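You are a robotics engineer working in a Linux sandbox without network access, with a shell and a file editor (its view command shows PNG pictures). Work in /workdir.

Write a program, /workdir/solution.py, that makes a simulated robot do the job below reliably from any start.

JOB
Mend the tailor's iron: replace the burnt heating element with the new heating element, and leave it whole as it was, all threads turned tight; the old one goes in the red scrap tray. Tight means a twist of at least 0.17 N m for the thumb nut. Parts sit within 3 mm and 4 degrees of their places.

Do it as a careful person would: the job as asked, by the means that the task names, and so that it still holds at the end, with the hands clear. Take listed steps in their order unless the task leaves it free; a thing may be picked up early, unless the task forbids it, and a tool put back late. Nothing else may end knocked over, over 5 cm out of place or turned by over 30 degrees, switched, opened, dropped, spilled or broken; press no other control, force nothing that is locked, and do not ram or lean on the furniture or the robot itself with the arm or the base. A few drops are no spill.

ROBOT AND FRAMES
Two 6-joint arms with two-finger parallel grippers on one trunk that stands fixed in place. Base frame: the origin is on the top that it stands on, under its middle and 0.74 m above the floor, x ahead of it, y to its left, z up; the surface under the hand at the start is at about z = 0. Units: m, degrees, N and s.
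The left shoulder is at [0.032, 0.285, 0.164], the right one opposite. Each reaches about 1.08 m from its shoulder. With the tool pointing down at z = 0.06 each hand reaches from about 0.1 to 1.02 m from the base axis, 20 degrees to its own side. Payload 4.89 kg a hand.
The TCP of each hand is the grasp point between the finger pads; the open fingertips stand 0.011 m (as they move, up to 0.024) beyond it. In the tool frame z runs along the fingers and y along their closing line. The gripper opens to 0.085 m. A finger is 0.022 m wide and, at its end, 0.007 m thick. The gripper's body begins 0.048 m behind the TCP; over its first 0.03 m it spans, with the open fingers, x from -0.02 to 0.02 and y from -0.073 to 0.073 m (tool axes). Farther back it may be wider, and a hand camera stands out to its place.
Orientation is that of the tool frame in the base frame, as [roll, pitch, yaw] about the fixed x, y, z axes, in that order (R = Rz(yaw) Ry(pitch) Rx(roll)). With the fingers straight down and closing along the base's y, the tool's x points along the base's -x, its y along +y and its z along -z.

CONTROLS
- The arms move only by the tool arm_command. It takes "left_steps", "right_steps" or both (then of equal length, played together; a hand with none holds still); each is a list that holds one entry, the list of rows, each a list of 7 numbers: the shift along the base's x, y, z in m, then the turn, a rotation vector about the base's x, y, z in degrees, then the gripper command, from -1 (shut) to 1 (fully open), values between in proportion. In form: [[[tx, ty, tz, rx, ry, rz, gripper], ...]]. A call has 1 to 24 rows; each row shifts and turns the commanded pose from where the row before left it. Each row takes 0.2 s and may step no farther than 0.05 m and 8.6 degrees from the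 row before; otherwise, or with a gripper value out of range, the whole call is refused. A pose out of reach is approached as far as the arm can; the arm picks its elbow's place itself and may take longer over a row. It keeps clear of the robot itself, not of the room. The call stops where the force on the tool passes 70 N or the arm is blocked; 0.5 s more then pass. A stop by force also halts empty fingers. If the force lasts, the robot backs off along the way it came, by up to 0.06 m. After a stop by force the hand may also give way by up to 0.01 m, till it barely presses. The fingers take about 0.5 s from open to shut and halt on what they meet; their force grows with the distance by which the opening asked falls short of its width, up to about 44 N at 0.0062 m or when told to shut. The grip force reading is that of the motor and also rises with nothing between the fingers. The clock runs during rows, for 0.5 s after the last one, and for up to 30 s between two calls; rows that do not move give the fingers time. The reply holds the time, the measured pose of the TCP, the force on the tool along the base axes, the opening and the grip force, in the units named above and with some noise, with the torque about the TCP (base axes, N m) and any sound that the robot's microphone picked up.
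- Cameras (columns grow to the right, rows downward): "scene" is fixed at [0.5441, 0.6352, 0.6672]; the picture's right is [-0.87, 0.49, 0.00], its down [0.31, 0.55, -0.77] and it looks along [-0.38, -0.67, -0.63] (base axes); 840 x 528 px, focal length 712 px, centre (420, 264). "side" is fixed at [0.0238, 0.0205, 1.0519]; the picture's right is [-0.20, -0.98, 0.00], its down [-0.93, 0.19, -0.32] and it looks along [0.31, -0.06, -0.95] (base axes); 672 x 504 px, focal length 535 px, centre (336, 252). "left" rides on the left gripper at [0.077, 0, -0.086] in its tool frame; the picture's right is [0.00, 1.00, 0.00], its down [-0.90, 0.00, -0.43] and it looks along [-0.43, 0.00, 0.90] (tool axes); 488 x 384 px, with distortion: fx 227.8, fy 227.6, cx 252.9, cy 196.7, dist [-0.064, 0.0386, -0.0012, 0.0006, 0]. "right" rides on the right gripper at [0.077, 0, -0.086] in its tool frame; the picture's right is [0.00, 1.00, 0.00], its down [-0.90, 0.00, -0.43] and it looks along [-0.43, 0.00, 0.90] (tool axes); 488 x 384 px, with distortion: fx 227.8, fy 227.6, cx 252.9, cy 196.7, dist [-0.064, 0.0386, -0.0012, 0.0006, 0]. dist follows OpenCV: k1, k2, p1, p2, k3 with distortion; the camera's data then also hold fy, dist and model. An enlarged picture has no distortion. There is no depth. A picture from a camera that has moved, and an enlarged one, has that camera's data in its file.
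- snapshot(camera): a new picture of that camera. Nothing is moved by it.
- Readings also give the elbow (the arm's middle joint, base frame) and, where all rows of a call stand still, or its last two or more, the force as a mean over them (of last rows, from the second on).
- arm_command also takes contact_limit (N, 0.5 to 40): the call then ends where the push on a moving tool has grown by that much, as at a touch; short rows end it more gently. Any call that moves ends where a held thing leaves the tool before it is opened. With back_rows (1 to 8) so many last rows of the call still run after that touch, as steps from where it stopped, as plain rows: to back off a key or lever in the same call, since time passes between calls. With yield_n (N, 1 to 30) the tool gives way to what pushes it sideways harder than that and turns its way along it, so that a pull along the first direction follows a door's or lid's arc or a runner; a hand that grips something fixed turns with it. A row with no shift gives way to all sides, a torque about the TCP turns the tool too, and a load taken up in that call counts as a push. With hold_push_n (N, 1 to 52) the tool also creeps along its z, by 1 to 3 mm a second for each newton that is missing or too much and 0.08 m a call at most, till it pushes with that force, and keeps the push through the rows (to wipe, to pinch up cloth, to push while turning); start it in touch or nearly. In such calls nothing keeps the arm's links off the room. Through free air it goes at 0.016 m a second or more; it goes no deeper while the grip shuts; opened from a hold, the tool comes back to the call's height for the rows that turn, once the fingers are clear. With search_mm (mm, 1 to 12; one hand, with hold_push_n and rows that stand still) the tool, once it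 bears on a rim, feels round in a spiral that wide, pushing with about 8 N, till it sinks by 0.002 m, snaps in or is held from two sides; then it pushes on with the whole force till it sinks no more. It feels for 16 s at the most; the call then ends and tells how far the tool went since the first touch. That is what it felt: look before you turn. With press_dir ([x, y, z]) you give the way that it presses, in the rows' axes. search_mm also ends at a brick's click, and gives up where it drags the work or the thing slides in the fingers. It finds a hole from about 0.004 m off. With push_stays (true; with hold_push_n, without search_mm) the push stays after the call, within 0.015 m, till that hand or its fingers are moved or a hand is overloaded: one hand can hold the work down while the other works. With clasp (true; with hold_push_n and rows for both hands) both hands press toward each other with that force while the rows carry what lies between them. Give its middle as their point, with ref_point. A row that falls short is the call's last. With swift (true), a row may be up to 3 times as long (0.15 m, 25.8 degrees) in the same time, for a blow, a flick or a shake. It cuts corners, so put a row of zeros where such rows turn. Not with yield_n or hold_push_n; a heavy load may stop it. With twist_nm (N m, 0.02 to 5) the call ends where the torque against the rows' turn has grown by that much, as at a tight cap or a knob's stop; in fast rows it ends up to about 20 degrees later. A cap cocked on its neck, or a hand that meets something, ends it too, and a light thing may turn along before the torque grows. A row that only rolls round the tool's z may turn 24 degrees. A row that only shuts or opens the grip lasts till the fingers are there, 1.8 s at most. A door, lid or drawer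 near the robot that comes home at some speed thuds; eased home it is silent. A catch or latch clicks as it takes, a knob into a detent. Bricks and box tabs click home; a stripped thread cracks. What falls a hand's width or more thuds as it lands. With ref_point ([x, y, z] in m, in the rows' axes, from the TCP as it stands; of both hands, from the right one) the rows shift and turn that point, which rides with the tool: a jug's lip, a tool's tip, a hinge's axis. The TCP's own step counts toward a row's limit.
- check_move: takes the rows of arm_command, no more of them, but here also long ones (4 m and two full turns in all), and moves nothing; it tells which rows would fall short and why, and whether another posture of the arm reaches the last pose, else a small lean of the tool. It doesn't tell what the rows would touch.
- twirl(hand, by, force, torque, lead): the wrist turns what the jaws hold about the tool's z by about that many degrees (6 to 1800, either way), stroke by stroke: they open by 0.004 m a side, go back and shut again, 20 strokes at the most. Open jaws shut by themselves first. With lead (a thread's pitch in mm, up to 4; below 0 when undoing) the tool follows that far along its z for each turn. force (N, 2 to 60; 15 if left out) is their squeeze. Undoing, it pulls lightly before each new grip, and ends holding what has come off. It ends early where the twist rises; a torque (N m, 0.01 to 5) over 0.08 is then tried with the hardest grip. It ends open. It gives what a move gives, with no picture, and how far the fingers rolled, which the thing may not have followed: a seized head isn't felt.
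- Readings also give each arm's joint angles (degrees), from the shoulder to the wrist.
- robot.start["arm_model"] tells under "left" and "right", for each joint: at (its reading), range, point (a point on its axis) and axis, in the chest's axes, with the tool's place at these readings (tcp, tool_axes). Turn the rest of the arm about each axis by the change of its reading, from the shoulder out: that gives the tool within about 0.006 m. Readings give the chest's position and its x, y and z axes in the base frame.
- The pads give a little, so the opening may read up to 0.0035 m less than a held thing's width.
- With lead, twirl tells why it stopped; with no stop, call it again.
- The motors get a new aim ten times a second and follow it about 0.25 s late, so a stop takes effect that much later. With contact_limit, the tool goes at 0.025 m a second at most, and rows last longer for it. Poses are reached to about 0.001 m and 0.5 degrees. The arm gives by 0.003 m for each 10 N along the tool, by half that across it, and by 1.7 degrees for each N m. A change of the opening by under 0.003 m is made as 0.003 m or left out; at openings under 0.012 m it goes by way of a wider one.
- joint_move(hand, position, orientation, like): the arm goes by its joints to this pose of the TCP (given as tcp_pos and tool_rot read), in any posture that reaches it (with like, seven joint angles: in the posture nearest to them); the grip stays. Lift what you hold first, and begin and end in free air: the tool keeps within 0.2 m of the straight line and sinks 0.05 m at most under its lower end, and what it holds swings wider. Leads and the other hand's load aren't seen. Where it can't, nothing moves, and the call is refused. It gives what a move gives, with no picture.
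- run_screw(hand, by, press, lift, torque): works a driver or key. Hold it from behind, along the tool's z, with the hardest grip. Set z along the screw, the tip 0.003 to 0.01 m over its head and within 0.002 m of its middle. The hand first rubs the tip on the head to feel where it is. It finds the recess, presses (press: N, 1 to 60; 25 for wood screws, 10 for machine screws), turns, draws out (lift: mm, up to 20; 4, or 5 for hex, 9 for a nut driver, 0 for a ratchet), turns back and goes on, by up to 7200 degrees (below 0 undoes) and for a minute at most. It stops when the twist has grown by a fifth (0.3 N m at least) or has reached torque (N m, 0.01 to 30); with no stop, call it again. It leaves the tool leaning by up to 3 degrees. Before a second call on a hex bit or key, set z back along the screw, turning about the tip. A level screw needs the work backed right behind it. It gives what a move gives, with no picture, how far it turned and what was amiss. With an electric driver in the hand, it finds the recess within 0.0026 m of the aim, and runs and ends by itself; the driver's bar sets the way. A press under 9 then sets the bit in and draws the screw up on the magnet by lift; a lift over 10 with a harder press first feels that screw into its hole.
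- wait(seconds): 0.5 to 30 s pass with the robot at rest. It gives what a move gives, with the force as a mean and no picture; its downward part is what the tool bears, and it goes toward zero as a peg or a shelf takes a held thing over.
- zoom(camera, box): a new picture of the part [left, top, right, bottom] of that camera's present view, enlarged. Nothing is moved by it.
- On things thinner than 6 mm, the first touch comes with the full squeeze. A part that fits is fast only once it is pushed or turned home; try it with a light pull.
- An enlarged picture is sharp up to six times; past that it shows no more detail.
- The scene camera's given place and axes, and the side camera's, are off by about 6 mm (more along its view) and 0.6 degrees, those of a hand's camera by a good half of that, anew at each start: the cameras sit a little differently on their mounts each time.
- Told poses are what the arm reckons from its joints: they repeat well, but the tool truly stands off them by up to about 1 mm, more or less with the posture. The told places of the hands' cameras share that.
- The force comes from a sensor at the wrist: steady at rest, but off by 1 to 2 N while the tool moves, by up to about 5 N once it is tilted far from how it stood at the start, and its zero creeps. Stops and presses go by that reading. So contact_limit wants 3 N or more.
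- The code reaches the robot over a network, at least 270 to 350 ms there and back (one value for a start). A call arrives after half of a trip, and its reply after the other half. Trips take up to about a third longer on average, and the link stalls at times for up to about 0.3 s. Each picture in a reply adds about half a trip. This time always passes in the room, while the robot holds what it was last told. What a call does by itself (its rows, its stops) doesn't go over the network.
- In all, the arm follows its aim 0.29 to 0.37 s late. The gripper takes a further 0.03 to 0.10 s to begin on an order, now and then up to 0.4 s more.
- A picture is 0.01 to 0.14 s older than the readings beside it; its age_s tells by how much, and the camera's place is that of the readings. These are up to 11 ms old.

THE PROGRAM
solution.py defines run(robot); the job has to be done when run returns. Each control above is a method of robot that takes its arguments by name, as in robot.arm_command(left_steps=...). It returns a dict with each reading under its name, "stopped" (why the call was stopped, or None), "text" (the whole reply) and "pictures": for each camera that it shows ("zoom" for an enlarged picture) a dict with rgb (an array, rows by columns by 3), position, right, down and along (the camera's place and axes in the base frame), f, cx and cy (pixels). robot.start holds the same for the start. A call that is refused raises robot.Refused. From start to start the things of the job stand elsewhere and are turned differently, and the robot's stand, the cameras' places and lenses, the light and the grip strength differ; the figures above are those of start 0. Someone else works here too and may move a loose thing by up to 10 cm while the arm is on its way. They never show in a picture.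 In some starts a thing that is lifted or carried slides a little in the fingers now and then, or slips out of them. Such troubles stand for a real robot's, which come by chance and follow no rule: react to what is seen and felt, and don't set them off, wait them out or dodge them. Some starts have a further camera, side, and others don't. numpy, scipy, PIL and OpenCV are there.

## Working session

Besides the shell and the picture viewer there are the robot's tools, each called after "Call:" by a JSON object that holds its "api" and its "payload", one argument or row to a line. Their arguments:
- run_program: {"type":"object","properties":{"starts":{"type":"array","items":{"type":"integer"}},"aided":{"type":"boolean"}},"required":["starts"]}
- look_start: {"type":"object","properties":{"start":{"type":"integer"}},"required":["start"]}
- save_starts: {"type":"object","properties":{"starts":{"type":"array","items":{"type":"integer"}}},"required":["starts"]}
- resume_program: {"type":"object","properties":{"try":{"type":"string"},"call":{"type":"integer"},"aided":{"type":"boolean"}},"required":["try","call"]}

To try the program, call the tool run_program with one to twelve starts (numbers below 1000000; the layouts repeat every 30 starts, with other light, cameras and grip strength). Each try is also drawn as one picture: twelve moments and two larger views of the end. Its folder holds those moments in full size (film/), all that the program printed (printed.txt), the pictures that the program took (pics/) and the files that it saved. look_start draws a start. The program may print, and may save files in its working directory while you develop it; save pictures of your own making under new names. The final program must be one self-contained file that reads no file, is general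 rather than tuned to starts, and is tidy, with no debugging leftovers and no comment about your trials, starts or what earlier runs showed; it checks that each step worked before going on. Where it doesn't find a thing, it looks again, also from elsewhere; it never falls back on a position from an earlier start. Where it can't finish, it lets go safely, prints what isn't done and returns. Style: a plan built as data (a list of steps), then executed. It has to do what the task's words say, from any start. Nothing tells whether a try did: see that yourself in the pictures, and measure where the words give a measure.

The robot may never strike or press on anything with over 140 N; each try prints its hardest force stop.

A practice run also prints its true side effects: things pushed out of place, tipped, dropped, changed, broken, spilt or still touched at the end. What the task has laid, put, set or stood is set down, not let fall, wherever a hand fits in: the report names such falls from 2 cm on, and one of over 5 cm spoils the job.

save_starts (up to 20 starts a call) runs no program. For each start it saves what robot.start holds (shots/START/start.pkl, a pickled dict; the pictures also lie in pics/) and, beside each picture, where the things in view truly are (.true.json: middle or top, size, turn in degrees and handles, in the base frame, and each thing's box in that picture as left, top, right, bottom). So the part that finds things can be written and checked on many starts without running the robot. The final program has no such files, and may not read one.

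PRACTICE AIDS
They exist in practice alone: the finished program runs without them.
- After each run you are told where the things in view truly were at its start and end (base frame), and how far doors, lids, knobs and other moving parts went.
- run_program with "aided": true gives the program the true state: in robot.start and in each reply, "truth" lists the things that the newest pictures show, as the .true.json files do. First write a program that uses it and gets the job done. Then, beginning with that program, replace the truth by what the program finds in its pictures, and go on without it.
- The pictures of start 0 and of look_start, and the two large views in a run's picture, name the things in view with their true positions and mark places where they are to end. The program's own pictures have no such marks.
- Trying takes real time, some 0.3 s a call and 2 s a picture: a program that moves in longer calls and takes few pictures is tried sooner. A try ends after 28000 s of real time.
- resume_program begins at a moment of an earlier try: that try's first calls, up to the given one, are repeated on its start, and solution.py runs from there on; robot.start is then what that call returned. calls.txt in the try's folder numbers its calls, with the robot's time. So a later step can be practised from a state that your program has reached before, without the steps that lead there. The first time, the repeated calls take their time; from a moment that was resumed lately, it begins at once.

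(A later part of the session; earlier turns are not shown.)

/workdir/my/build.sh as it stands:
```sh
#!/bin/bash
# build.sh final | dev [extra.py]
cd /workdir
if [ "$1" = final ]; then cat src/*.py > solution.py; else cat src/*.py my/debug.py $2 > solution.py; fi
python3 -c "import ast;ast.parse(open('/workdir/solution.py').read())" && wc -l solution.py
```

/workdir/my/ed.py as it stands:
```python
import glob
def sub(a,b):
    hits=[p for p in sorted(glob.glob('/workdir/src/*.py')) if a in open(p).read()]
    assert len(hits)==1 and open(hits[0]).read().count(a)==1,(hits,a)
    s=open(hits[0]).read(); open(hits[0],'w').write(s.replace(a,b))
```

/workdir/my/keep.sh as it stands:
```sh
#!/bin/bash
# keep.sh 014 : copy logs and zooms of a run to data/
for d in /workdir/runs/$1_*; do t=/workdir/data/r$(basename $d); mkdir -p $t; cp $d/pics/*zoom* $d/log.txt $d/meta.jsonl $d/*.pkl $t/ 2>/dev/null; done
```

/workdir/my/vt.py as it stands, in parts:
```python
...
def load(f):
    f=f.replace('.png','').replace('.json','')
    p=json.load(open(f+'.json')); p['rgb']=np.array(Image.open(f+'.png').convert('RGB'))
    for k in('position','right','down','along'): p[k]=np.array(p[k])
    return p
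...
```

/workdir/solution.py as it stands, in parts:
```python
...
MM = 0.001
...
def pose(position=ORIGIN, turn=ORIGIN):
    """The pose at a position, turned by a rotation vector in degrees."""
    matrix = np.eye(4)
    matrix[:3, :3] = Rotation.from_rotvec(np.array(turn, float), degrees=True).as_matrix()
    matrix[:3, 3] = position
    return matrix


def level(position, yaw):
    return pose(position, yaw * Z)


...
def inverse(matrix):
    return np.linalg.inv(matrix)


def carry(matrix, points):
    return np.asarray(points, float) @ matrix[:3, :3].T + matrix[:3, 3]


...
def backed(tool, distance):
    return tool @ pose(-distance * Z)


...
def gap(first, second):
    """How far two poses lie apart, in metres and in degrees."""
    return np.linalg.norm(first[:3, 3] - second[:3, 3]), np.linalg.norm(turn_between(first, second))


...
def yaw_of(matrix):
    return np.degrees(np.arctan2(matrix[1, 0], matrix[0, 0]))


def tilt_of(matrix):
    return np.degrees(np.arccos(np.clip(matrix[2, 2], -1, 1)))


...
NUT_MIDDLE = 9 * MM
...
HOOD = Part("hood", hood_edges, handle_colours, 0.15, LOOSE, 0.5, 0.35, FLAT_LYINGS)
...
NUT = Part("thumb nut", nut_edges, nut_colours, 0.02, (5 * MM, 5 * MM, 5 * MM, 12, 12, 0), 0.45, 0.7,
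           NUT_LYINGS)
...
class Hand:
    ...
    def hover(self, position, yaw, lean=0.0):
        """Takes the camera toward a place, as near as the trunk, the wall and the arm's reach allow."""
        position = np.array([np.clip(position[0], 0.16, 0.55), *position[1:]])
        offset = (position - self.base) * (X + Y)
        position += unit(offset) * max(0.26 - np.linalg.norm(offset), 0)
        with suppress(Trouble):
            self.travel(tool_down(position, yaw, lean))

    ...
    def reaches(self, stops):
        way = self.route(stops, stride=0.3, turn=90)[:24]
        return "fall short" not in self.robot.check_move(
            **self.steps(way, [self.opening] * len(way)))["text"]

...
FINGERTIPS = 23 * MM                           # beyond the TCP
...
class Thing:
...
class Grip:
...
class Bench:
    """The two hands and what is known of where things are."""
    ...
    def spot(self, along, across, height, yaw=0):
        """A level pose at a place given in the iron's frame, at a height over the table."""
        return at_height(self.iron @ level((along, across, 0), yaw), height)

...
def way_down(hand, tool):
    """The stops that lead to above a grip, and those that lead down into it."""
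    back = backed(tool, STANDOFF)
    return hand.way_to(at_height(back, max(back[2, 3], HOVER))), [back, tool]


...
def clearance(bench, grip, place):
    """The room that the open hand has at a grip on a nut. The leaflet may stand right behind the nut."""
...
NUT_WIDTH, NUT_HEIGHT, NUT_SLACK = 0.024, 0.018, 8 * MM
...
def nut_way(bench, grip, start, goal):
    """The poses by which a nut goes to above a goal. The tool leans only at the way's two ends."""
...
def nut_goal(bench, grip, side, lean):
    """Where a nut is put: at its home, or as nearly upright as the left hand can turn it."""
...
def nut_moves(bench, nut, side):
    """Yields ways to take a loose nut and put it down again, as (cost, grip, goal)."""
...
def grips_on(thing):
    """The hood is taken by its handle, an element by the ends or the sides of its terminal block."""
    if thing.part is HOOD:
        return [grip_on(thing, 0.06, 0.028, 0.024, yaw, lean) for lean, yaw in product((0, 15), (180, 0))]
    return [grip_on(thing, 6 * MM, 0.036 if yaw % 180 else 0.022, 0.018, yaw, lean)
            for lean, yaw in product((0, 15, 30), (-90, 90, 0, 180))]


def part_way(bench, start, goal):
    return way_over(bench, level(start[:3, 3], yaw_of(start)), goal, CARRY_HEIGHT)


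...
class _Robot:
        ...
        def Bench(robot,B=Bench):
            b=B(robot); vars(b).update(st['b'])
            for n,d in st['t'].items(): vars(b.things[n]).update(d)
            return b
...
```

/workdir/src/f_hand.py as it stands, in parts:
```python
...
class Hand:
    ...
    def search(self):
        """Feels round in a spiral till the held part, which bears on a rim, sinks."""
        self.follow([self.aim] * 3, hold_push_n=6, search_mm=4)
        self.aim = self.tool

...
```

```bash
cd /workdir; my/keep.sh 033; sed -n '/^===== 6.*attempt 1/,/^===== 6.*attempt 4/p' runs/033_start17/log.txt | cut -c1-270
```

```text
===== 6 take off the heel nut call 107 attempt 1
108 336.5 l 13 d [60.9, 25.4, 150.0] 45  -> [350.3, 198.8, 369.4] [179.9, -11.3, -179.8] F [-0.6, -0.2, -0.4] T [0.01, -0.06, -0.02] w 0.0851 j6 13.8  
109 zoom {'camera': 'left', 'box': [0, 0, 488, 384]} [nut [276, 240, 15] 45 90]
110 zoom {'camera': 'left', 'box': [155, 45, 350, 198]} 
   # refine thumb nut mid[286.1, 148.1, 82.0] t81 b-89 s0.65 guess mid[286.0, 148.0, 79.4] t83 b-89
   # locate thumb nut 1 hits
111 346.0 l 24 d [-64.2, -41.7, -54.4] -157  -> [285.4, 156.4, 315.9] [180.0, -0.1, 23.0] F [-0.7, 0.4, 0.8] T [-0.06, -0.09, 0.0] w 0.0851 j6 -130.2  
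112 348.3 l 6 d [0.0, 0.0, -163.3] 0  -> [285.3, 156.4, 152.3] [-179.9, 0.0, 23.1] F [0.0, -0.3, 0.1] T [0.03, 0.01, 0.0] w 0.0851 j6 -130.1  
113 zoom {'camera': 'left', 'box': [186, 146, 319, 250]} 
114 354.0 l 21 d [0.3, 0.2, -0.1] 140  -> [285.4, 156.4, 152.1] [179.8, -0.1, 163.4] F [-0.7, 0.7, 1.1] T [-0.09, -0.1, 0.0] w 0.0851 j6 10.2  
115 zoom {'camera': 'left', 'box': [187, 148, 319, 252]} 
   # refine thumb nut mid[315.0, 159.6, 31.9] t0 b0 s0.24 guess mid[314.6, 158.6, 31.7] t0 b0
   # identify_nut None
116 361.0 l 17 d [92.7, 212.0, 218.0] 17  -> [377.8, 368.9, 370.2] [-179.7, -15.1, 179.9] F [0.1, -0.7, -0.5] T [0.08, 0.02, -0.04] w 0.0851 j6 -12.6  
117 zoom {'camera': 'left', 'box': [0, 0, 488, 384]} [handwheel [265, 620, 22] -90 0]
118 zoom {'camera': 'left', 'box': [158, 45, 349, 196]} 
   # refine thumb nut mid[281.6, 248.7, 36.9] t92 b130 s0.59 guess mid[281.9, 249.5, 39.7] t93 b130
   # locate thumb nut 1 hits
119 370.1 l 24 d [-90.9, -127.1, -27.3] -159  -> [287.7, 241.4, 342.7] [179.9, 0.1, 20.8] F [-0.1, 0.0, 0.5] T [0.01, -0.01, -0.01] w 0.0851 j6 -148.8  
120 372.5 l 7 d [0.0, 0.0, -190.8] 0  -> [288.2, 241.1, 151.8] [179.9, 0.1, 20.9] F [0.4, 1.0, 0.7] T [-0.15, 0.04, 0.01] w 0.0851 j6 -148.6  
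121 zoom {'camera': 'left', 'box': [198, 137, 305, 222]} [fittings [305, 655, 9] -90 0]
122 378.2 l 21 d [-0.4, 0.3, 0.1] 140  -> [287.9, 241.1, 150.9] [179.7, 0.1, 160.7] F [0.0, 1.0, 0.5] T [-0.13, 0.01, 0.0] w 0.0851 j6 -8.5  
123 zoom {'camera': 'left', 'box': [198, 136, 307, 221]} 
   # refine thumb nut mid[275.1, 239.9, 15.5] t89 b135 s0.69 guess mid[275.1, 239.9, 15.5] t89 b135
   # identify_nut mid[275.1, 239.9, 15.5] t89 b135
124 386.1 l 21 d [-6.1, -7.9, 0.4] -138  -> [281.8, 233.6, 151.7] [179.8, 0.1, 23.4] F [0.6, 1.1, 0.1] T [-0.13, 0.1, -0.01] w 0.0851 j6 -144.3  
125 zoom {'camera': 'left', 'box': [203, 132, 302, 210]} 
126 391.9 l 21 d [-0.1, -0.0, 0.1] 140  -> [281.9, 233.6, 152.0] [179.9, 0.0, 163.3] F [0.1, 0.5, 0.1] T [-0.06, 0.02, -0.01] w 0.0851 j6 -4.1  
127 zoom {'camera': 'left', 'box': [203, 132, 302, 210]} 
   # refine thumb nut mid[275.3, 239.8, 15.2] t90 b135 s0.79 guess mid[275.3, 239.9, 15.3] t90 b136
   # identify_nut mid[275.3, 239.8, 15.2] t90 b135
128 check_move left hand would fall short: row 2, 3, 4, 5, 6 (row 2: the arm would meet the robot's body; short by 0.017 m and 10.0 degrees; another posture of the arm reaches the last pose)
129 check_move left hand would fall short: row 2, 3, 4, 5, 6 (row 2: the arm would meet the robot's body; short by 0.018 m and 11.0 degrees; another posture of the arm reaches the last pose)
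130 check_move left hand would fall short: row 2, 3, 4, 5, 6 (row 2: the arm would meet the robot's body; short by 0.014 m and 9.0 degrees; another posture of the arm reaches the last pose)
131 check_move left hand would fall short: row 2, 3, 4, 5, 6 (row 2: the arm would meet the robot's body; short by 0.021 m and 12.0 degrees; another posture of the arm reaches the last pose)
132 check_move left hand would fall short: row 2, 3, 4, 5, 6 (row 2: the arm would meet the robot's body; short by 0.021 m and 12.0 degrees; another posture of the arm reaches the last pose)
133 check_move every row is in reach
134 399.2 l 6 d [-6.4, 6.3, 0.0] -28  -> [275.2, 239.8, 151.9] [-180.0, 0.1, 135.4] F [-0.3, 0.0, -0.1] T [0.01, -0.02, -0.01] w 0.0851 j6 -33.3  
135 401.2 l 3 d [0.0, 0.0, 0.0] 0  -> [275.2, 239.8, 151.9] [-180.0, 0.1, 135.4] F [0.0, -0.3, -0.1] T [0.04, 0.0, 0.0] w 0.032 j6 -33.2  
136 406.7 l 24 d [0.0, 0.0, -119.3] 0 {'contact_limit': 5} -> [276.1, 239.6, 51.2] [-179.9, 0.1, 135.4] F [-0.2, 0.8, 1.9] T [-0.08, -0.06, -0.01] w 0.032 j6 -33.3 row 23 (left): touch; cmd now lies on the row's line, as far along as the tool got 
!!!!! the fingers met something beside the thumb nut
137 408.2 l 2 d [0.0, 0.0, 0.0] 0  -> [276.0, 239.6, 51.2] [-180.0, 0.1, 135.4] F [0.0, 0.4, 1.7] T [-0.07, -0.05, 0.01] w 0.032 j6 -33.2  
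138 410.4 l 6 d [0.0, 0.0, 168.8] 0  -> [275.7, 239.7, 219.8] [-180.0, 0.1, 135.4] F [0.6, 0.9, 0.3] T [-0.11, 0.1, -0.02] w 0.032 j6 -33.2  
===== 6 take off the heel nut call 138 attempt 2
139 415.7 l 19 d [6.2, -6.3, -67.9] -112  -> [281.7, 234.5, 152.1] [-179.9, 0.1, 23.5] F [0.6, 0.4, 1.5] T [-0.07, 0.09, 0.0] w 0.0851 j6 -144.1  
140 zoom {'camera': 'left', 'box': [204, 132, 303, 210]} 
141 421.4 l 21 d [-0.0, -0.4, -0.0] 140  -> [281.6, 234.7, 151.7] [-179.7, -0.3, 163.4] F [0.3, 0.3, 0.4] T [-0.03, 0.03, 0.02] w 0.0851 j6 -4.5  
142 zoom {'camera': 'left', 'box': [203, 133, 302, 211]} 
   # refine thumb nut mid[275.1, 239.8, 15.2] t90 b136 s0.79 guess mid[275.1, 239.8, 15.2] t90 b136
   # identify_nut mid[275.1, 239.8, 15.2] t90 b136
143 check_move left hand would fall short: row 2, 3, 4, 5, 6 (row 2: the arm would meet the robot's body; short by 0.018 m and 11.0 degrees; another posture of the arm reaches the last pose)
144 check_move left hand would fall short: row 2, 3, 4, 5, 6 (row 2: the arm would meet the robot's body; short by 0.018 m and 11.0 degrees; another posture of the arm reaches the last pose)
145 check_move left hand would fall short: row 2, 3, 4, 5, 6 (row 2: the arm would meet the robot's body; short by 0.014 m and 9.0 degrees; another posture of the arm reaches the last pose)
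146 check_move left hand would fall short: row 2, 3, 4, 5, 6 (row 2: the arm would meet the robot's body; short by 0.021 m and 12.0 degrees; another posture of the arm reaches the last pose)
147 check_move left hand would fall short: row 2, 3, 4, 5, 6 (row 2: the arm would meet the robot's body; short by 0.021 m and 12.0 degrees; another posture of the arm reaches the last pose)
148 check_move left hand would fall short: row 2, 3, 4, 5, 6 (row 2: the arm would meet the robot's body; short by 0.015 m and 10.0 degrees; another posture of the arm reaches the last pose)
149 check_move left hand would fall short: row 2, 3, 4, 5, 6 (row 2: the arm would meet the robot's body; short by 0.02 m and 11.0 degrees; another posture of the arm reaches the last pose)
150 check_move left hand would fall short: row 2, 3, 4, 5, 6 (row 2: the arm would meet the robot's body; short by 0.023 m and 12.0 degrees; another posture of the arm reaches the last pose)
151 check_move left hand would fall short: row 2, 3, 4, 5, 6 (row 2: the arm would meet the robot's body; short by 0.016 m and 10.0 degrees; another posture of the arm reaches the last pose)
152 check_move every row is in reach
153 430.2 l 6 d [-2.3, 1.6, 0.1] -28  -> [279.3, 235.5, 151.6] [180.0, 0.1, 135.6] F [0.6, 0.5, -0.1] T [-0.05, 0.09, 0.0] w 0.0851 j6 -32.3  
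154 432.2 l 3 d [0.0, 0.0, 0.2] 0  -> [279.3, 235.5, 151.6] [-180.0, 0.1, 135.7] F [0.8, 0.4, 0.2] T [-0.04, 0.12, -0.01] w 0.0324 j6 -32.2  
155 437.6 l 23 d [0.0, 0.0, -114.6] 0 {'contact_limit': 5} -> [279.8, 235.3, 51.4] [-179.9, 0.1, 135.6] F [0.4, 0.3, 1.6] T [-0.07, 0.03, 0.01] w 0.0324 j6 -32.3 row 23 (left): touch; cmd now lies on the row's line, as far along as the tool got 
!!!!! the fingers met something beside the thumb nut
156 439.1 l 2 d [0.0, 0.0, 0.0] 0  -> [279.7, 235.3, 51.4] [-180.0, 0.1, 135.7] F [-0.1, 0.0, 1.3] T [-0.03, -0.03, 0.01] w 0.0324 j6 -32.2  
157 441.3 l 6 d [0.0, 0.0, 168.5] 0  -> [279.6, 235.3, 220.0] [-180.0, -0.1, 135.7] F [0.1, 0.8, -0.4] T [-0.12, 0.03, -0.01] w 0.0324 j6 -32.0  
===== 6 take off the heel nut call 157 attempt 3
158 446.6 l 19 d [2.1, -2.0, -68.0] -112  -> [280.9, 234.5, 152.0] [-179.9, -0.1, 23.3] F [0.1, 0.1, 1.0] T [0.0, 0.02, 0.0] w 0.0851 j6 -144.1  
159 zoom {'camera': 'left', 'box': [205, 132, 303, 210]} 
160 452.3 l 21 d [0.2, -0.4, 0.0] 140  -> [280.8, 234.7, 151.7] [-180.0, -0.2, 163.5] F [-0.3, 0.3, 0.4] T [-0.03, -0.04, -0.01] w 0.0851 j6 -4.1  
161 zoom {'camera': 'left', 'box': [202, 134, 301, 211]} 
   # refine thumb nut mid[275.2, 239.7, 15.5] t90 b136 s0.77 guess mid[275.2, 239.7, 15.5] t90 b136
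   # identify_nut mid[275.2, 239.7, 15.5] t90 b136
162 check_move left hand would fall short: row 2, 3, 4, 5, 6 (row 2: the arm would meet the robot's body; short by 0.017 m and 11.0 degrees; another posture of the arm reaches the last pose)
163 check_move left hand would fall short: row 2, 3, 4, 5, 6 (row 2: the arm would meet the robot's body; short by 0.019 m and 11.0 degrees; another posture of the arm reaches the last pose)
164 check_move left hand would fall short: row 2, 3, 4, 5, 6 (row 2: the arm would meet the robot's body; short by 0.014 m and 9.0 degrees; another posture of the arm reaches the last pose)
165 check_move left hand would fall short: row 2, 3, 4, 5, 6 (row 2: the arm would meet the robot's body; short by 0.021 m and 12.0 degrees; another posture of the arm reaches the last pose)
166 check_move left hand would fall short: row 2, 3, 4, 5, 6 (row 2: the arm would meet the robot's body; short by 0.022 m and 12.0 degrees; another posture of the arm reaches the last pose)
167 check_move left hand would fall short: row 2, 3, 4, 5, 6 (row 2: the arm would meet the robot's body; short by 0.015 m and 10.0 degrees; another posture of the arm reaches the last pose)
168 check_move left hand would fall short: row 2, 3, 4, 5, 6 (row 2: the arm would meet the robot's body; short by 0.02 m and 12.0 degrees; another posture of the arm reaches the last pose)
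169 check_move left hand would fall short: row 2, 3, 4, 5, 6 (row 2: the arm would meet the robot's body; short by 0.024 m and 13.0 degrees; another posture of the arm reaches the last pose)
170 check_move left hand would fall short: row 2, 3, 4, 5, 6 (row 2: the arm would meet the robot's body; short by 0.016 m and 10.0 degrees; another posture of the arm reaches the last pose)
171 check_move every row is in reach
172 461.0 l 6 d [-6.0, 5.8, 0.1] -28  -> [275.2, 239.5, 151.3] [180.0, -0.1, 135.4] F [0.2, 1.1, 1.6] T [-0.15, 0.04, -0.01] w 0.0851 j6 -33.0  
173 463.0 l 3 d [0.0, 0.1, 0.3] 0  -> [275.0, 240.0, 151.3] [180.0, -0.1, 135.4] F [0.3, 0.6, 1.5] T [-0.08, 0.04, 0.0] w 0.032 j6 -33.1  
174 468.4 l 22 d [0.1, -0.1, -108.7] 0 {'contact_limit': 5} -> [275.0, 239.4, 51.3] [-179.9, -0.1, 135.4] F [1.2, 0.1, 2.0] T [-0.01, 0.06, 0.02] w 0.032 j6 -33.2 row 22 (left): touch; cmd now lies on the row's line, as far along as the tool got 
!!!!! the fingers met something beside the thumb nut
175 469.9 l 2 d [0.0, 0.0, 0.0] 0  -> [274.7, 239.4, 51.4] [180.0, -0.1, 135.4] F [0.8, -0.1, 1.4] T [-0.03, 0.04, 0.02] w 0.032 j6 -33.0  
176 472.1 l 6 d [0.0, 0.0, 168.7] 0  -> [274.5, 239.4, 220.0] [180.0, 0.0, 135.4] F [0.5, 0.3, -0.3] T [-0.02, 0.08, -0.01] w 0.032 j6 -33.0  
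===== 6 take off the heel nut call 176 attempt 4
```

View /workdir/runs/033_start17/film.png

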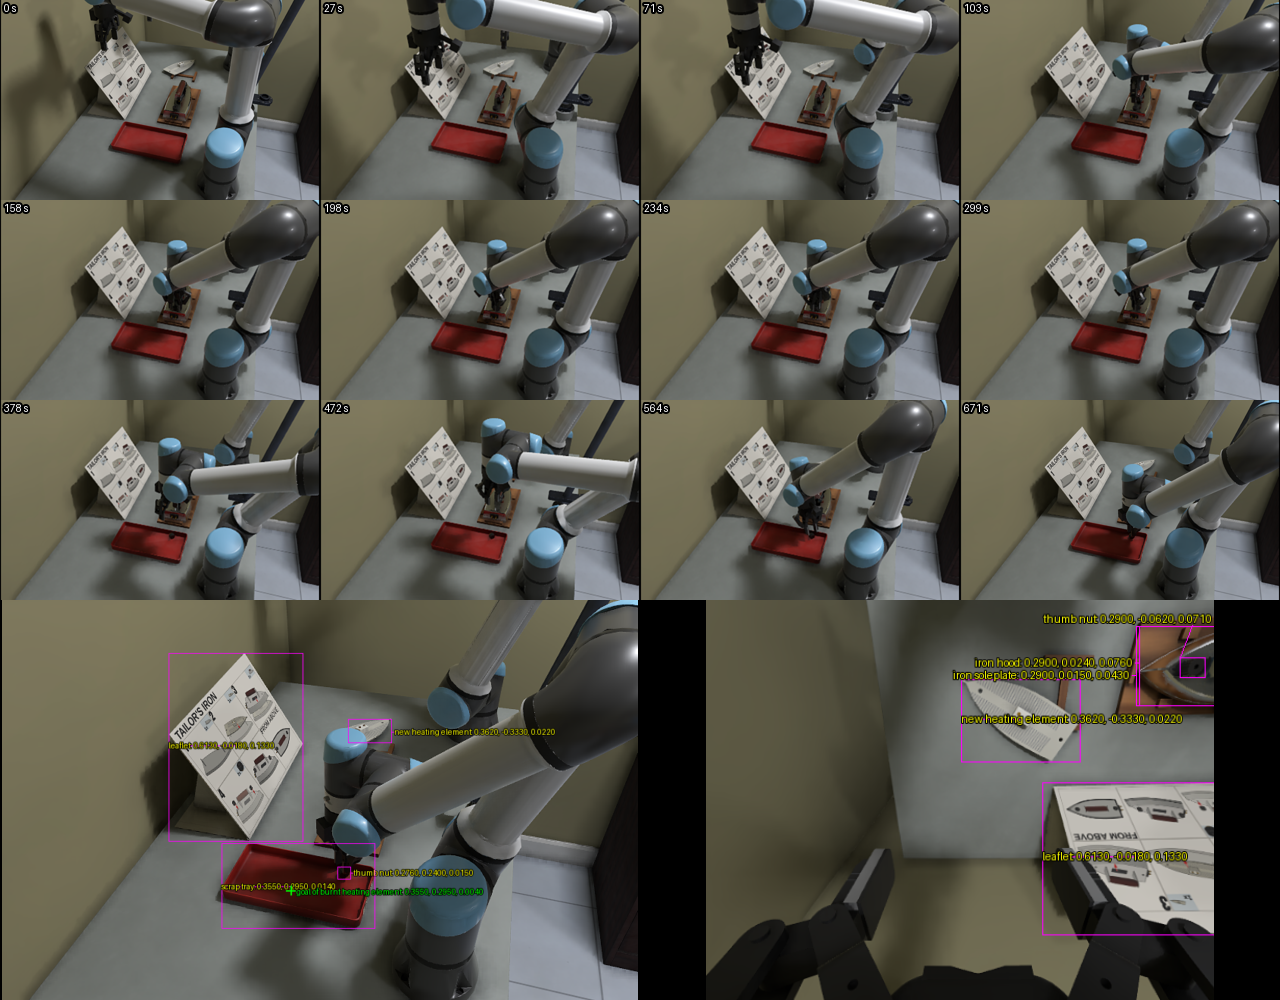

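```bash
cd /workdir; show(){ n=$(grep -n "$2" runs/033_start$1/log.txt | head -1 | cut -d: -f1); sed -n "$((n-$3)),$((n+$4))p" runs/033_start$1/log.txt | cut -c1-330; echo; echo ------; }; show 25 "fell short of" 14 16; show 36 "beside the hood" 18 14
```

```text
269 827.3 r 8 d [-59.7, 149.6, 0.0] 0  -> [343.3, -117.5, 370.1] [-179.9, -4.6, -179.9] F [0.4, 0.6, 0.2] T [-0.09, 0.05, -0.01] w 0.0851 j6 26.7  
270 zoom {'camera': 'right', 'box': [0, 0, 488, 384]} 
   # refine new element [245.0, -237.1, 12.4] y163.3 t5.0 s0.97 guess [245.0, -237.1, 12.5] y163.3 t5.1
   # locate new element 1 hits
271 check_move every row is in reach
272 835.8 r 14 d [-53.2, 149.9, -180.0] 0  -> [290.3, 31.9, 189.8] [180.0, 0.2, 179.5] F [1.0, 0.2, 0.7] T [-0.04, 0.12, 0.02] w 0.0851 j6 48.3  
273 zoom {'camera': 'right', 'box': [118, 56, 387, 268]} 
   # measure_studs [290.3, 34.0, 26.0] y-89.5 t0.0
274 842.0 r 24 d [-56.5, -267.6, 64.7] -106  -> [233.2, -235.0, 254.7] [175.2, -0.5, 73.8] F [0.5, -0.3, 0.9] T [0.03, 0.06, 0.01] w 0.0545 j6 123.6  
275 843.8 r 4 d [0.0, 0.0, -113.8] 0  -> [233.1, -235.0, 140.8] [175.2, -0.5, 73.3] F [0.9, -0.1, 0.4] T [0.01, 0.12, 0.01] w 0.0545 j6 124.1  
276 zoom {'camera': 'right', 'box': [92, 51, 414, 304]} 
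   # refine new element [244.7, -237.8, 12.1] y163.4 t5.4 s0.93 guess [245.0, -237.1, 12.4] y163.3 t5.0
277 845.9 r 3 d [-0.9, -1.6, 11.1] 0  -> [232.5, -236.2, 152.4] [174.7, -0.8, 73.8] F [1.1, -0.2, -0.2] T [0.02, 0.15, 0.0] w 0.0545 j6 123.4  
278 851.6 r 24 d [9.4, -0.9, -111.2] 0 {'contact_limit': 5} -> [239.9, -236.6, 46.3] [174.9, -1.3, 73.8] F [1.1, -0.4, 0.5] T [0.05, 0.15, 0.01] w 0.0545 j6 122.1  ["right hand out of reach, approached as far as the arm can: row 24 (row 24: the arm would meet the robot's body; short by 0.004 m and 0.0 degrees)"]
!!!!! the right hand fell short of its place
279 853.0 r 2 d [0.0, 0.0, 0.0] 0  -> [239.9, -236.6, 46.4] [174.9, -1.3, 73.8] F [0.7, -0.8, 0.4] T [0.1, 0.1, 0.01] w 0.0545 j6 122.1  
280 855.2 r 6 d [0.0, 0.0, 173.7] 0  -> [239.3, -236.5, 219.6] [174.7, -1.4, 73.3] F [1.4, -0.3, -0.3] T [0.02, 0.17, 0.0] w 0.0545 j6 122.6  
===== 10 put in the new element call 280 attempt 1
281 860.5 r 22 d [89.1, 24.5, 150.2] 107  -> [328.5, -213.0, 369.6] [-180.0, -14.5, 180.0] F [0.4, 0.9, 0.1] T [-0.13, 0.05, 0.02] w 0.0851 j6 11.7  
282 zoom {'camera': 'right', 'box': [0, 0, 488, 384]} 
   # refine new element [244.6, -237.1, 13.8] y163.3 t5.4 s0.97 guess [244.6, -237.2, 13.6] y163.3 t5.2
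   # locate new element 1 hits
283 866.6 r 7 d [5.4, -149.6, 0.2] 0  -> [333.5, -362.8, 369.7] [-180.0, -14.8, 179.8] F [0.4, 1.2, -0.6] T [-0.19, 0.09, 0.02] w 0.0851 j6 -12.9  
284 zoom {'camera': 'right', 'box': [0, 0, 488, 384]} 
   # refine new element [244.5, -237.3, 12.9] y163.3 t5.4 s0.97 guess [244.5, -237.3, 12.8] y163.3 t5.4
   # locate new element 1 hits
285 check_move right hand would fall short: row 6 (row 6: the arm would meet the robot's body; short by 0.007 m and 0.0 degrees; another posture of the arm reaches the last pose)
286 check_move right hand would fall short: row 5 (row 5: the arm would meet the robot's body; short by 0.006 m and 0.0 degrees; another posture of the arm reaches the last pose)
287 check_move right hand would fall short: row 5 (row 5: the arm would meet the robot's body; short by 0.007 m and 0.0 degrees; another posture of the arm reaches the last pose)
288 check_move right hand would fall short: row 4, 5, 6, 7, 8 (row 4: the arm would meet the robot's body; short by 0.082 m and 0.0 degrees; another posture of the arm reaches the last pose)
289 check_move every row is in reach

------
312 zoom {'camera': 'left', 'box': [0, 0, 488, 384]} 
   # refine hood [592.5, 314.5, 0.5] y-89.3 t2.1 s0.77 guess [592.4, 314.5, 0.5] y-89.4 t1.7
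   # locate hood 1 hits
313 971.1 l 8 d [0.0, 150.1, 0.4] 0  -> [549.5, 463.8, 370.1] [-179.9, 0.1, -179.9] F [0.2, -1.3, -0.2] T [0.2, 0.0, -0.02] w 0.0852 j6 -20.9  
314 zoom {'camera': 'left', 'box': [0, 0, 488, 384]} 
   # refine hood [592.3, 314.4, 0.7] y-89.5 t1.2 s0.76 guess [592.3, 314.5, 1.0] y-89.5 t1.3
   # locate hood 1 hits
315 check_move every row is in reach
316 983.9 l 24 d [-260.5, -529.8, -77.2] -90  -> [289.3, -66.2, 293.0] [-179.8, 0.1, 90.1] F [0.1, -0.4, 0.6] T [0.07, 0.0, 0.01] w 0.0852 j6 -39.6  
317 985.6 l 4 d [0.0, 0.0, -102.9] 0  -> [289.3, -66.4, 190.0] [-179.9, 0.1, 90.1] F [0.2, -0.7, 0.9] T [0.13, 0.01, 0.01] w 0.0852 j6 -39.6  
318 zoom {'camera': 'left', 'box': [119, 57, 388, 269]} 
   # measure_studs [289.5, -67.5, 26.0] y-90.1 t0.0
319 991.9 l 24 d [301.4, 377.2, 123.9] 1  -> [590.7, 311.5, 314.6] [179.6, -1.0, 90.5] F [0.4, -1.2, 0.6] T [0.18, 0.04, 0.02] w 0.0524 j6 -91.9  
320 993.8 l 5 d [0.0, 0.0, -130.3] 0  -> [590.8, 310.9, 182.9] [179.6, -1.0, 90.5] F [0.5, -0.6, 0.5] T [0.1, 0.04, 0.02] w 0.0524 j6 -91.8  
321 zoom {'camera': 'left', 'box': [113, 51, 393, 272]} 
   # refine hood [591.4, 313.6, 0.1] y-89.7 t0.4 s0.88 guess [592.3, 314.4, 0.7] y-89.5 t1.2
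322 996.0 l 3 d [0.6, 1.2, -0.2] 0  -> [591.5, 311.5, 183.1] [180.0, -0.7, 90.0] F [0.0, -0.9, 0.4] T [0.14, -0.02, 0.02] w 0.0524 j6 -92.5  
323 1000.1 l 21 d [-0.0, 1.0, -100.0] 0 {'contact_limit': 5} -> [591.3, 312.5, 120.0] [180.0, -0.7, 90.0] F [0.2, -0.7, 1.3] T [0.09, 0.01, 0.03] w 0.0524 j6 -92.6 row 16 (left): touch; cmd now lies on the row's line, as far along as the tool got 
!!!!! the fingers met something beside the hood
324 1001.5 l 2 d [0.0, 0.0, 0.0] 0  -> [591.3, 312.5, 120.1] [180.0, -0.7, 90.0] F [0.2, -1.0, 0.6] T [0.13, 0.01, 0.02] w 0.0524 j6 -92.6  
325 1003.3 l 4 d [0.0, 0.0, 100.1] 0  -> [590.8, 312.7, 220.0] [179.9, -0.7, 90.0] F [0.0, -0.6, 0.3] T [0.1, -0.01, -0.01] w 0.0524 j6 -92.6  
===== 11 put on the hood call 325 attempt 1
326 1007.8 l 18 d [-41.1, 26.6, 150.0] 90  -> [550.6, 339.2, 369.5] [179.9, 0.0, -179.9] F [0.5, -0.8, 0.3] T [0.14, 0.03, -0.01] w 0.0852 j6 -6.1  
327 zoom {'camera': 'left', 'box': [0, 0, 488, 384]} [hood [563, 357, 50] -89 0]
   # refine hood [562.6, 364.6, 1.6] y-89.4 t0.7 s0.70 guess [562.6, 364.8, 2.1] y-89.2 t0.5
   # locate hood 1 hits
328 1015.8 l 8 d [-0.2, 150.0, 0.2] 0  -> [550.3, 488.8, 369.8] [179.9, 0.0, -179.9] F [-0.1, -1.0, 0.2] T [0.16, -0.05, 0.01] w 0.0852 j6 -23.6  
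329 zoom {'camera': 'left', 'box': [0, 0, 488, 384]} 
   # refine hood [562.9, 365.3, -0.3] y-89.1 t1.0 s0.70 guess [562.9, 365.3, -0.2] y-89.1 t0.9
   # locate hood 1 hits
330 check_move every row is in reach
331 1028.5 l 24 d [-260.7, -556.6, -60.0] -90  -> [290.3, -67.5, 309.7] [179.9, -0.2, 89.9] F [0.5, -0.9, 0.4] T [0.11, 0.05, 0.02] w 0.0852 j6 -39.7  
332 1030.3 l 4 d [0.0, 0.0, -119.9] 0  -> [290.1, -67.3, 190.3] [179.9, -0.2, 89.9] F [-0.1, -0.9, 0.1] T [0.12, -0.05, 0.01] w 0.0852 j6 -39.7  

------
```

```bash
cd /workdir; show(){ n=$(grep -n "$2" runs/033_start$1/log.txt | head -1 | cut -d: -f1); sed -n "$((n-$3)),$((n+$4))p" runs/033_start$1/log.txt | cut -c1-250; echo; echo ------; }; show 31 "did not shut" 18 20; grep -h "leant\|blocked" runs/033_*/log.txt | cut -c1-400; for d in runs/033_*; do echo "$d: $(awk '/^=====/{s=$2} (s==10||s==11) && /# refine/ {print s, $0}' $d/log.txt | python3 -c "
import sys,re
out=[]
for l in sys.stdin:
    m=re.search(r'\[([-\d.]+), ([-\d.]+), ([-\d.]+)\] y([-\d.]+) t([-\d.]+) s([\d.]+)',l)
    if m and 22<float(m[3])<33 and abs(float(m[4])+90)<3: out.append(f'{l[:2]}:{m[3]}/t{m[5]}')
print(' '.join(out))")"; done
```

```text
   # refine thumb nut mid[368.1, 254.0, 10.4] t178 b52 s0.91 guess mid[368.2, 254.0, 9.6] t178 b55
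   # refine thumb nut mid[318.4, 207.3, 70.4] t4 b95 s0.58 guess mid[318.5, 207.4, 71.0] t3 b158
   # refine thumb nut mid[367.9, 354.5, 85.4] t45 b-95 s0.59 guess mid[368.2, 355.1, 83.2] t42 b-94
   # locate thumb nut 3 hits
632 1737.8 l 24 d [3.8, 21.0, -27.2] 164  -> [368.5, 254.8, 342.6] [179.9, -0.2, -15.8] F [0.5, 0.3, -0.2] T [-0.08, 0.09, 0.01] w 0.0853 j6 169.7  ['head pan, tilt: [-2.7, 62.0]']
633 1740.1 l 7 d [0.0, 0.0, -190.8] 0  -> [368.4, 254.4, 152.6] [179.8, -0.1, -15.8] F [-0.1, 0.4, -0.1] T [-0.09, -0.01, 0.01] w 0.0853 j6 169.8  ['head pan, tilt: [-2.7, 62.0]']
634 zoom {'camera': 'left', 'box': [203, 134, 303, 213]} 
635 1746.3 l 24 d [-0.1, -0.2, 0.0] -169  -> [368.4, 254.3, 152.6] [179.9, -0.2, 175.7] F [0.3, -0.2, 0.0] T [-0.01, 0.05, -0.01] w 0.0853 j6 1.5  ['head pan, tilt: [-2.7, 62.0]']
636 1748.9 l 8 d [-0.0, -0.1, -0.2] -51  -> [368.5, 254.2, 152.5] [-179.9, -0.1, 124.2] F [0.1, -0.2, -0.7] T [-0.01, 0.03, -0.01] w 0.0853 j6 -50.0  ['head pan, tilt: [-2.7, 62.0]']
637 zoom {'camera': 'left', 'box': [203, 134, 303, 213]} 
   # refine thumb nut mid[367.8, 253.6, 9.2] t179 b144 s0.88 guess mid[367.8, 253.6, 9.2] t179 b145
   # identify_nut mid[367.8, 253.6, 9.2] t179 b144
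638 check_move every row is in reach
639 1754.7 l 6 d [0.6, -6.2, -0.2] -25  -> [369.0, 248.4, 152.0] [179.7, 0.0, 99.2] F [0.2, 0.5, -0.3] T [-0.1, 0.04, 0.0] w 0.0853 j6 -74.0  ['head pan, tilt: [-2.7, 62.0]']
640 1756.7 l 3 d [-0.1, -0.3, 0.0] 0  -> [369.2, 248.4, 152.0] [-179.9, -0.1, 99.3] F [0.2, 0.5, -0.3] T [-0.11, 0.06, 0.0] w 0.0321 j6 -74.0  ['head pan, tilt: [-2.7, 62.0]']
641 1762.4 l 24 d [-0.2, -0.3, -115.3] 0 {'contact_limit': 5} -> [369.0, 248.5, 36.4] [-179.8, -0.1, 99.3] F [0.0, 0.4, -0.1] T [-0.08, 0.03, 0.01] w 0.0321 j6 -74.0  ['head pan, tilt: [-2.7, 62.0]']
642 1763.8 l 2 d [0.0, 0.0, -10.0] 0 {'contact_limit': 5} -> [369.2, 248.5, 26.8] [-179.8, -0.1, 99.3] F [0.7, 0.0, -0.1] T [-0.04, 0.11, 0.01] w 0.0321 j6 -74.0  ['head pan, tilt: [-2.7, 62.0]']
643 1765.3 l 2 d [0.0, 0.0, 0.0] 0  -> [369.2, 248.6, 26.8] [-179.8, -0.1, 99.3] F [0.5, -0.1, 0.0] T [-0.02, 0.09, 0.0] w 0.0 j6 -74.0  ['head pan, tilt: [-2.7, 62.0]']
!!!!! the fingers did not shut on the thumb nut
644 1766.6 l 2 d [0.0, 0.0, 0.0] 0  -> [369.2, 248.6, 26.8] [-179.8, -0.1, 99.3] F [0.5, 0.0, 0.0] T [-0.03, 0.08, 0.01] w 0.0 j6 -74.0  ['head pan, tilt: [-2.7, 62.0]']
645 1769.0 l 7 d [0.0, 0.0, 193.3] 0  -> [368.6, 248.6, 220.2] [-179.9, -0.1, 99.3] F [0.4, 0.9, -0.9] T [-0.16, 0.1, -0.01] w 0.0 j6 -74.0  ['head pan, tilt: [-2.7, 62.0]']
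===== 13 screw on the heel nut call 645 attempt 2
646 1775.1 l 24 d [-0.5, 3.8, 0.0] 171  -> [368.8, 253.4, 220.0] [179.8, 0.0, -90.0] F [0.7, -0.6, -1.2] T [0.06, 0.12, 0.01] w 0.0853 j6 95.9  ['head pan, tilt: [-2.7, 62.0]']
647 1778.7 l 13 d [-0.2, 1.7, -68.1] 74  -> [369.1, 254.5, 151.6] [179.8, 0.1, -15.7] F [0.6, -0.4, -0.1] T [0.02, 0.1, 0.01] w 0.0848 j6 169.9  ['head pan, tilt: [-2.7, 62.0]']
648 zoom {'camera': 'left', 'box': [204, 134, 304, 213]} [nut [391, 204, 9] -49 180]
649 1784.9 l 24 d [-0.3, -0.3, 0.2] -169  -> [369.1, 254.8, 151.5] [180.0, -0.2, 175.6] F [0.7, 0.7, -1.0] T [-0.13, 0.12, 0.01] w 0.0853 j6 1.2  ['head pan, tilt: [-2.7, 62.0]']
650 1787.5 l 8 d [-0.1, -0.1, 0.0] -51  -> [369.3, 254.7, 152.1] [-179.9, 0.0, 124.4] F [0.5, -0.3, -0.4] T [0.0, 0.09, 0.01] w 0.0853 j6 -50.0  ['head pan, tilt: [-2.7, 62.0]']
651 zoom {'camera': 'left', 'box': [202, 134, 301, 212]} 
   # refine thumb nut mid[382.9, 221.7, 45.2] t141 b89 s0.31 guess mid[382.5, 221.5, 43.9] t138 b89
   # identify_nut None
652 1794.6 l 17 d [50.7, -39.8, 218.0] 56  -> [419.4, 214.8, 369.4] [179.8, -5.6, -179.8] F [0.4, 0.2, -1.3] T [-0.08, 0.11, 0.01] w 0.0848 j6 10.5  ['head pan, tilt: [-2.7, 62.0]']
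653 zoom {'camera': 'left', 'box': [0, 0, 488, 384]} 
654 zoom {'camera': 'left', 'box': [154, 51, 350, 205]} 
   # refine thumb nut mid[389.3, 204.9, 19.1] t178 b3 s0.94 guess mid[389.2, 204.9, 20.0] t178 b-3
   # refine thumb nut mid[410.2, 297.2, 82.3] t44 b-103 s0.50 guess mid[414.7, 297.5, 81.7] t42 b-102
   # locate thumb nut 2 hits
655 1803.9 l 24 d [-30.3, -9.5, -108.9] 142  -> [388.7, 205.2, 260.7] [179.9, 0.1, -38.3] F [0.5, 0.0, -0.7] T [-0.03, 0.09, 0.0] w 0.0848 j6 154.8  ['head pan, tilt: [-2.7, 62.0]']
656 1805.6 l 4 d [0.0, 0.0, -108.9] 0  -> [388.9, 205.6, 151.5] [179.8, 0.1, -38.3] F [0.6, 0.1, -1.1] T [-0.05, 0.09, 0.01] w 0.0848 j6 154.8  ['head pan, tilt: [-2.7, 62.0]']
657 zoom {'camera': 'left', 'box': [201, 135, 305, 217]} 

------
runs/033_start17: 
runs/033_start25: 10:25.6/t0.2 10:25.7/t0.3 11:25.9/t0.4 11:26.2/t0.6
runs/033_start29: 10:25.7/t0.3 10:25.6/t0.9 11:26.2/t0.6 11:26.9/t0.9
runs/033_start31: 10:25.9/t0.1 10:25.7/t0.4 11:25.9/t0.6 11:26.0/t0.7
runs/033_start33: 10:26.2/t0.1 10:25.8/t0.6 11:27.9/t0.7 11:26.0/t0.6 11:25.8/t0.6
runs/033_start36: 10:25.7/t0.2 10:25.3/t0.5 11:25.8/t0.7 11:25.7/t0.4
```

```bash
cd /workdir; cat > /tmp/e2.py <<'EOF'
import sys; sys.path.insert(0,'/workdir/my')
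from ed import sub
sub('''        if endwise * crosswise < 0.3:
            grip = Grip(nut, inverse(nut.place) @ tool, NUT_WIDTH * crosswise + NUT_HEIGHT * endwise, NUT_SLACK)
            goal = nut_goal(bench, grip, side, lean)
            cramped = 5 - min(clearance(bench, grip, nut.place), 5)
            repeats = sum(np.all(np.less(gap(tool, other), (7 * MM, 20))) for other in nut.tried)
            yield (2 * cramped + 8 * repeats + 20 * endwise * crosswise + tilt_of(goal) / 8
                   + abs(lean) / 25 + abs(aside) / 5 - depth / 4), grip, goal
''','''        grip = Grip(nut, inverse(nut.place) @ tool, NUT_WIDTH * crosswise + NUT_HEIGHT * endwise, NUT_SLACK)
        goal = nut_goal(bench, grip, side, lean)
        cramped = np.interp(clearance(bench, grip, nut.place), (-20, 0, 1, 5), (100, 40, 8, 0))
        yield (cramped + 8 * nut.repeats(tool) + 25 * endwise * crosswise + tilt_of(goal) / 8
               + abs(lean) / 25 + abs(aside) / 5 - depth / 4), grip, goal
''')
sub('''   # the tool's poses at earlier grips on it
''','''   # the tool's poses at earlier grips on it

    def repeats(self, tool):
        return sum(np.all(np.less(gap(tool, other), (7 * MM, 20))) for other in self.tried)
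''')
sub('if not -6 * MM < hand.width - grip.width < 4 * MM:','if not 15 * MM < hand.width < grip.width + 4 * MM:')
sub('''    for grip in sorted(grips_on(thing), key=lambda grip: (thing.place @ grip.tool)[0, 0] > 0.3):
        over, down = way_down(hand, thing.place @ grip.tool)
        onward = [place @ grip.tool for place in (*part_way(bench, thing.place, goal), goal)]
        if hand.reaches(over + down + onward):
            return hand, grip
''','''
    def drawbacks(grip):
        tool = thing.place @ grip.tool
        return thing.repeats(tool) // 2, tool[0, 0] > 0.3

    for grip in sorted(grips_on(thing), key=drawbacks):
        if accepts(hand, grip, [*part_way(bench, thing.place, goal), goal]):
            return hand, grip
''')
sub('''def reach_down(hand, grip, place):''','''def accepts(hand, grip, way):
    """Whether the hand can take the part by a grip and carry it along a way. If so, it is noted as tried."""
    tool = grip.thing.place @ grip.tool
    over, down = way_down(hand, backed(tool, -4 * MM))
    if not hand.reaches([*over, *down, *(place @ grip.tool for place in way)]):
        return False
    grip.thing.tried.append(tool)
    return True


def reach_down(hand, grip, place):''')
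sub('''            over, down = way_down(hand, nut.place @ grip.tool)
            onward = [place @ grip.tool for place in (*nut_way(bench, grip, nut.place, goal), goal)]
            if hand.reaches(over + down + onward):
                nut.tried.append(down[-1])
                hand.hover(over[-1][:3, 3], yaw_of(over[-1]))
''','''            if accepts(hand, grip, [*nut_way(bench, grip, nut.place, goal), goal]):
                over = way_down(hand, nut.place @ grip.tool)[0][-1]
                hand.hover(over[:3, 3], yaw_of(over))
''')
EOF
python3 /tmp/e2.py; my/build.sh final; cat > my/cover.py <<'EOF'
import sys,pickle,glob,time; sys.path.insert(0,'/workdir')
from solution import *
import solution as S
st=pickle.load(open(sorted(glob.glob('/workdir/data/r033_start17/state6_39.pkl'))[0],'rb'))
b=Bench.__new__(Bench); vars(b).update(st['b'])
b.things={n:Thing(NUT if 'nut' in n else HOOD,**d) for n,d in st['t'].items()}
nut=b.things['heel nut']
def lying(xy,floor,kind,bear):
    t={'up':0,'down':180,'side':90}[kind]
    return level((*xy,floor+(0.012 if kind=='side' else .009)),bear)@pose(turn=t*Y)@pose(-NUT_MIDDLE*Z)
def best(place):
    nut.place=place
    c,g,goal=min(nut_moves(b,nut,'left'),key=lambda m:m[0]); T=place@g.tool
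    return f'cost {c:5.1f} clr {clearance(b,g,place):5.1f} yaw {yaw_of(T):4.0f} lean {180-tilt_of(T):2.0f} w {g.width*1e3:.0f} tipz {carry(T,FINGERTIPS*Z)[2]*1e3:.0f}'
if __name__=='__main__':
  tr=b.tray
  cases={'tray wall':(carry(tr,(0,.057,0))[:2],.004),'tray corner':(carry(tr,(.127,.057,0))[:2],.004),'tray outside':(carry(tr,(0,-.087,0))[:2],0),'tray outside2':(carry(tr,(0,.087,0))[:2],0),
   'board side':(b.spot(0,.087,0)[:2,3],0),'board heel':(b.spot(-.145,0,0)[:2,3],0),'board tip':(b.spot(.175,0,0)[:2,3],0),'on board tip':(b.spot(.125,.03,0)[:2,3],.012),'on board heel':(b.spot(-.124,.06,0)[:2,3],.012),'on board mid':(b.spot(.02,.067,0)[:2,3],.012),'deck':(b.spot(-.08,.025,0)[:2,3],.062),'by handle':(b.spot(0,.03,0)[:2,3],.062)}
  for n,(xy,fl) in cases.items():
    for kind,bear in [('up',0),('side',0),('side',45),('side',90)]:
        t=time.time(); print(f'{n:14s}{kind:5s}{bear:3d}',best(lying(xy,fl,kind,bear)),f'{time.time()-t:.1f}s')
EOF
python3 my/cover.py
```

```text
1555 solution.py
tray wall     up     0 cost  -0.2 clr   7.0 yaw   90 lean  0 w 24 tipz 8 1.3s
tray wall     side   0 cost  11.1 clr   7.0 yaw   90 lean  0 w 18 tipz 11 1.3s
tray wall     side  45 cost  18.9 clr   7.0 yaw   90 lean  0 w 30 tipz 11 1.3s
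tray wall     side  90 cost   2.6 clr   7.0 yaw   90 lean 25 w 24 tipz 13 1.5s
tray corner   up     0 cost  44.6 clr  -2.0 yaw    0 lean  0 w 24 tipz 8 1.3s
tray corner   side   0 cost  46.2 clr  -2.0 yaw   -0 lean 25 w 24 tipz 11 1.4s
tray corner   side  45 cost  25.7 clr   1.0 yaw   -0 lean  0 w 30 tipz 11 1.3s
tray corner   side  90 cost  46.3 clr  -2.0 yaw   90 lean 25 w 24 tipz 11 1.4s
tray outside  up     0 cost  -0.2 clr   7.0 yaw   90 lean  0 w 24 tipz 4 1.3s
tray outside  side   0 cost  11.1 clr   7.0 yaw   90 lean  0 w 18 tipz 6 1.4s
tray outside  side  45 cost  18.9 clr   7.0 yaw   90 lean  0 w 30 tipz 6 1.3s
tray outside  side  90 cost   2.6 clr   7.0 yaw   90 lean 25 w 24 tipz 9 1.5s
tray outside2 up     0 cost  -0.2 clr   7.0 yaw   90 lean  0 w 24 tipz 4 1.3s
tray outside2 side   0 cost  11.1 clr   7.0 yaw   90 lean  0 w 18 tipz 6 1.5s
tray outside2 side  45 cost  18.9 clr   7.0 yaw   90 lean  0 w 30 tipz 6 1.4s
tray outside2 side  90 cost   3.6 clr   7.0 yaw   90 lean  0 w 24 tipz 6 1.5s
board side    up     0 cost  44.9 clr  -0.9 yaw -120 lean  0 w 24 tipz 13 1.3s
board side    side   0 cost  52.7 clr  -1.1 yaw    0 lean 20 w 24 tipz 18 1.5s
board side    side  45 cost  53.3 clr  -2.4 yaw   45 lean  0 w 24 tipz 16 1.3s
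board side    side  90 cost  53.7 clr  -3.4 yaw   90 lean  0 w 24 tipz 11 1.5s
board heel    up     0 cost  -0.2 clr   6.9 yaw   90 lean  0 w 24 tipz 4 1.3s
board heel    side   0 cost  11.1 clr   6.9 yaw   90 lean  0 w 18 tipz 6 1.5s
board heel    side  45 cost  18.3 clr   5.5 yaw   75 lean 25 w 30 tipz 14 1.4s
board heel    side  90 cost   2.3 clr   4.5 yaw   90 lean 25 w 24 tipz 11 1.5s
board tip     up     0 cost  -0.2 clr   6.9 yaw   90 lean  0 w 24 tipz 4 1.3s
board tip     side   0 cost  11.1 clr   6.9 yaw   90 lean  0 w 18 tipz 6 1.5s
board tip     side  45 cost  18.9 clr   6.9 yaw   90 lean  0 w 30 tipz 6 1.4s
board tip     side  90 cost   3.6 clr   6.9 yaw   90 lean  0 w 24 tipz 6 1.5s
on board tip  up     0 cost   2.3 clr   5.0 yaw  150 lean  0 w 24 tipz 26 1.2s
on board tip  side   0 cost  18.3 clr   5.0 yaw  -30 lean  0 w 30 tipz 29 1.6s
on board tip  side  45 cost  17.0 clr   2.1 yaw  -45 lean  0 w 18 tipz 19 1.6s
on board tip  side  90 cost  21.2 clr   5.5 yaw  150 lean  0 w 28 tipz 29 1.5s
on board heel up     0 cost   0.1 clr   4.9 yaw   30 lean  0 w 24 tipz 16 1.2s
on board heel side   0 cost  12.7 clr   5.2 yaw   15 lean  0 w 28 tipz 29 1.6s
on board heel side  45 cost   4.9 clr   8.9 yaw   45 lean  0 w 24 tipz 29 1.5s
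on board heel side  90 cost   3.6 clr   4.6 yaw   90 lean 25 w 24 tipz 28 1.5s
on board mid  up     0 cost   1.8 clr   5.0 yaw  180 lean 20 w 24 tipz 18 1.4s
on board mid  side   0 cost  10.5 clr   5.0 yaw  180 lean 20 w 24 tipz 21 1.5s
on board mid  side  45 cost  23.8 clr   5.0 yaw  180 lean 20 w 30 tipz 21 1.5s
on board mid  side  90 cost  13.0 clr   5.3 yaw  180 lean 20 w 18 tipz 21 1.4s
deck          up     0 cost  -0.2 clr   6.3 yaw   15 lean  0 w 24 tipz 66 1.2s
deck          side   0 cost   2.7 clr   5.0 yaw   -0 lean 25 w 24 tipz 71 1.5s
deck          side  45 cost   2.8 clr   9.2 yaw   45 lean 25 w 24 tipz 78 1.4s
deck          side  90 cost   4.1 clr   4.2 yaw   90 lean 25 w 24 tipz 76 1.6s
by handle     up     0 cost  -0.2 clr   6.8 yaw    0 lean  0 w 24 tipz 66 1.3s
by handle     side   0 cost   2.3 clr   4.5 yaw   -0 lean 25 w 24 tipz 73 1.5s
by handle     side  45 cost  18.3 clr   5.7 yaw   15 lean 25 w 30 tipz 76 1.4s
by handle     side  90 cost  11.1 clr   6.8 yaw  180 lean  0 w 18 tipz 68 1.6s
```

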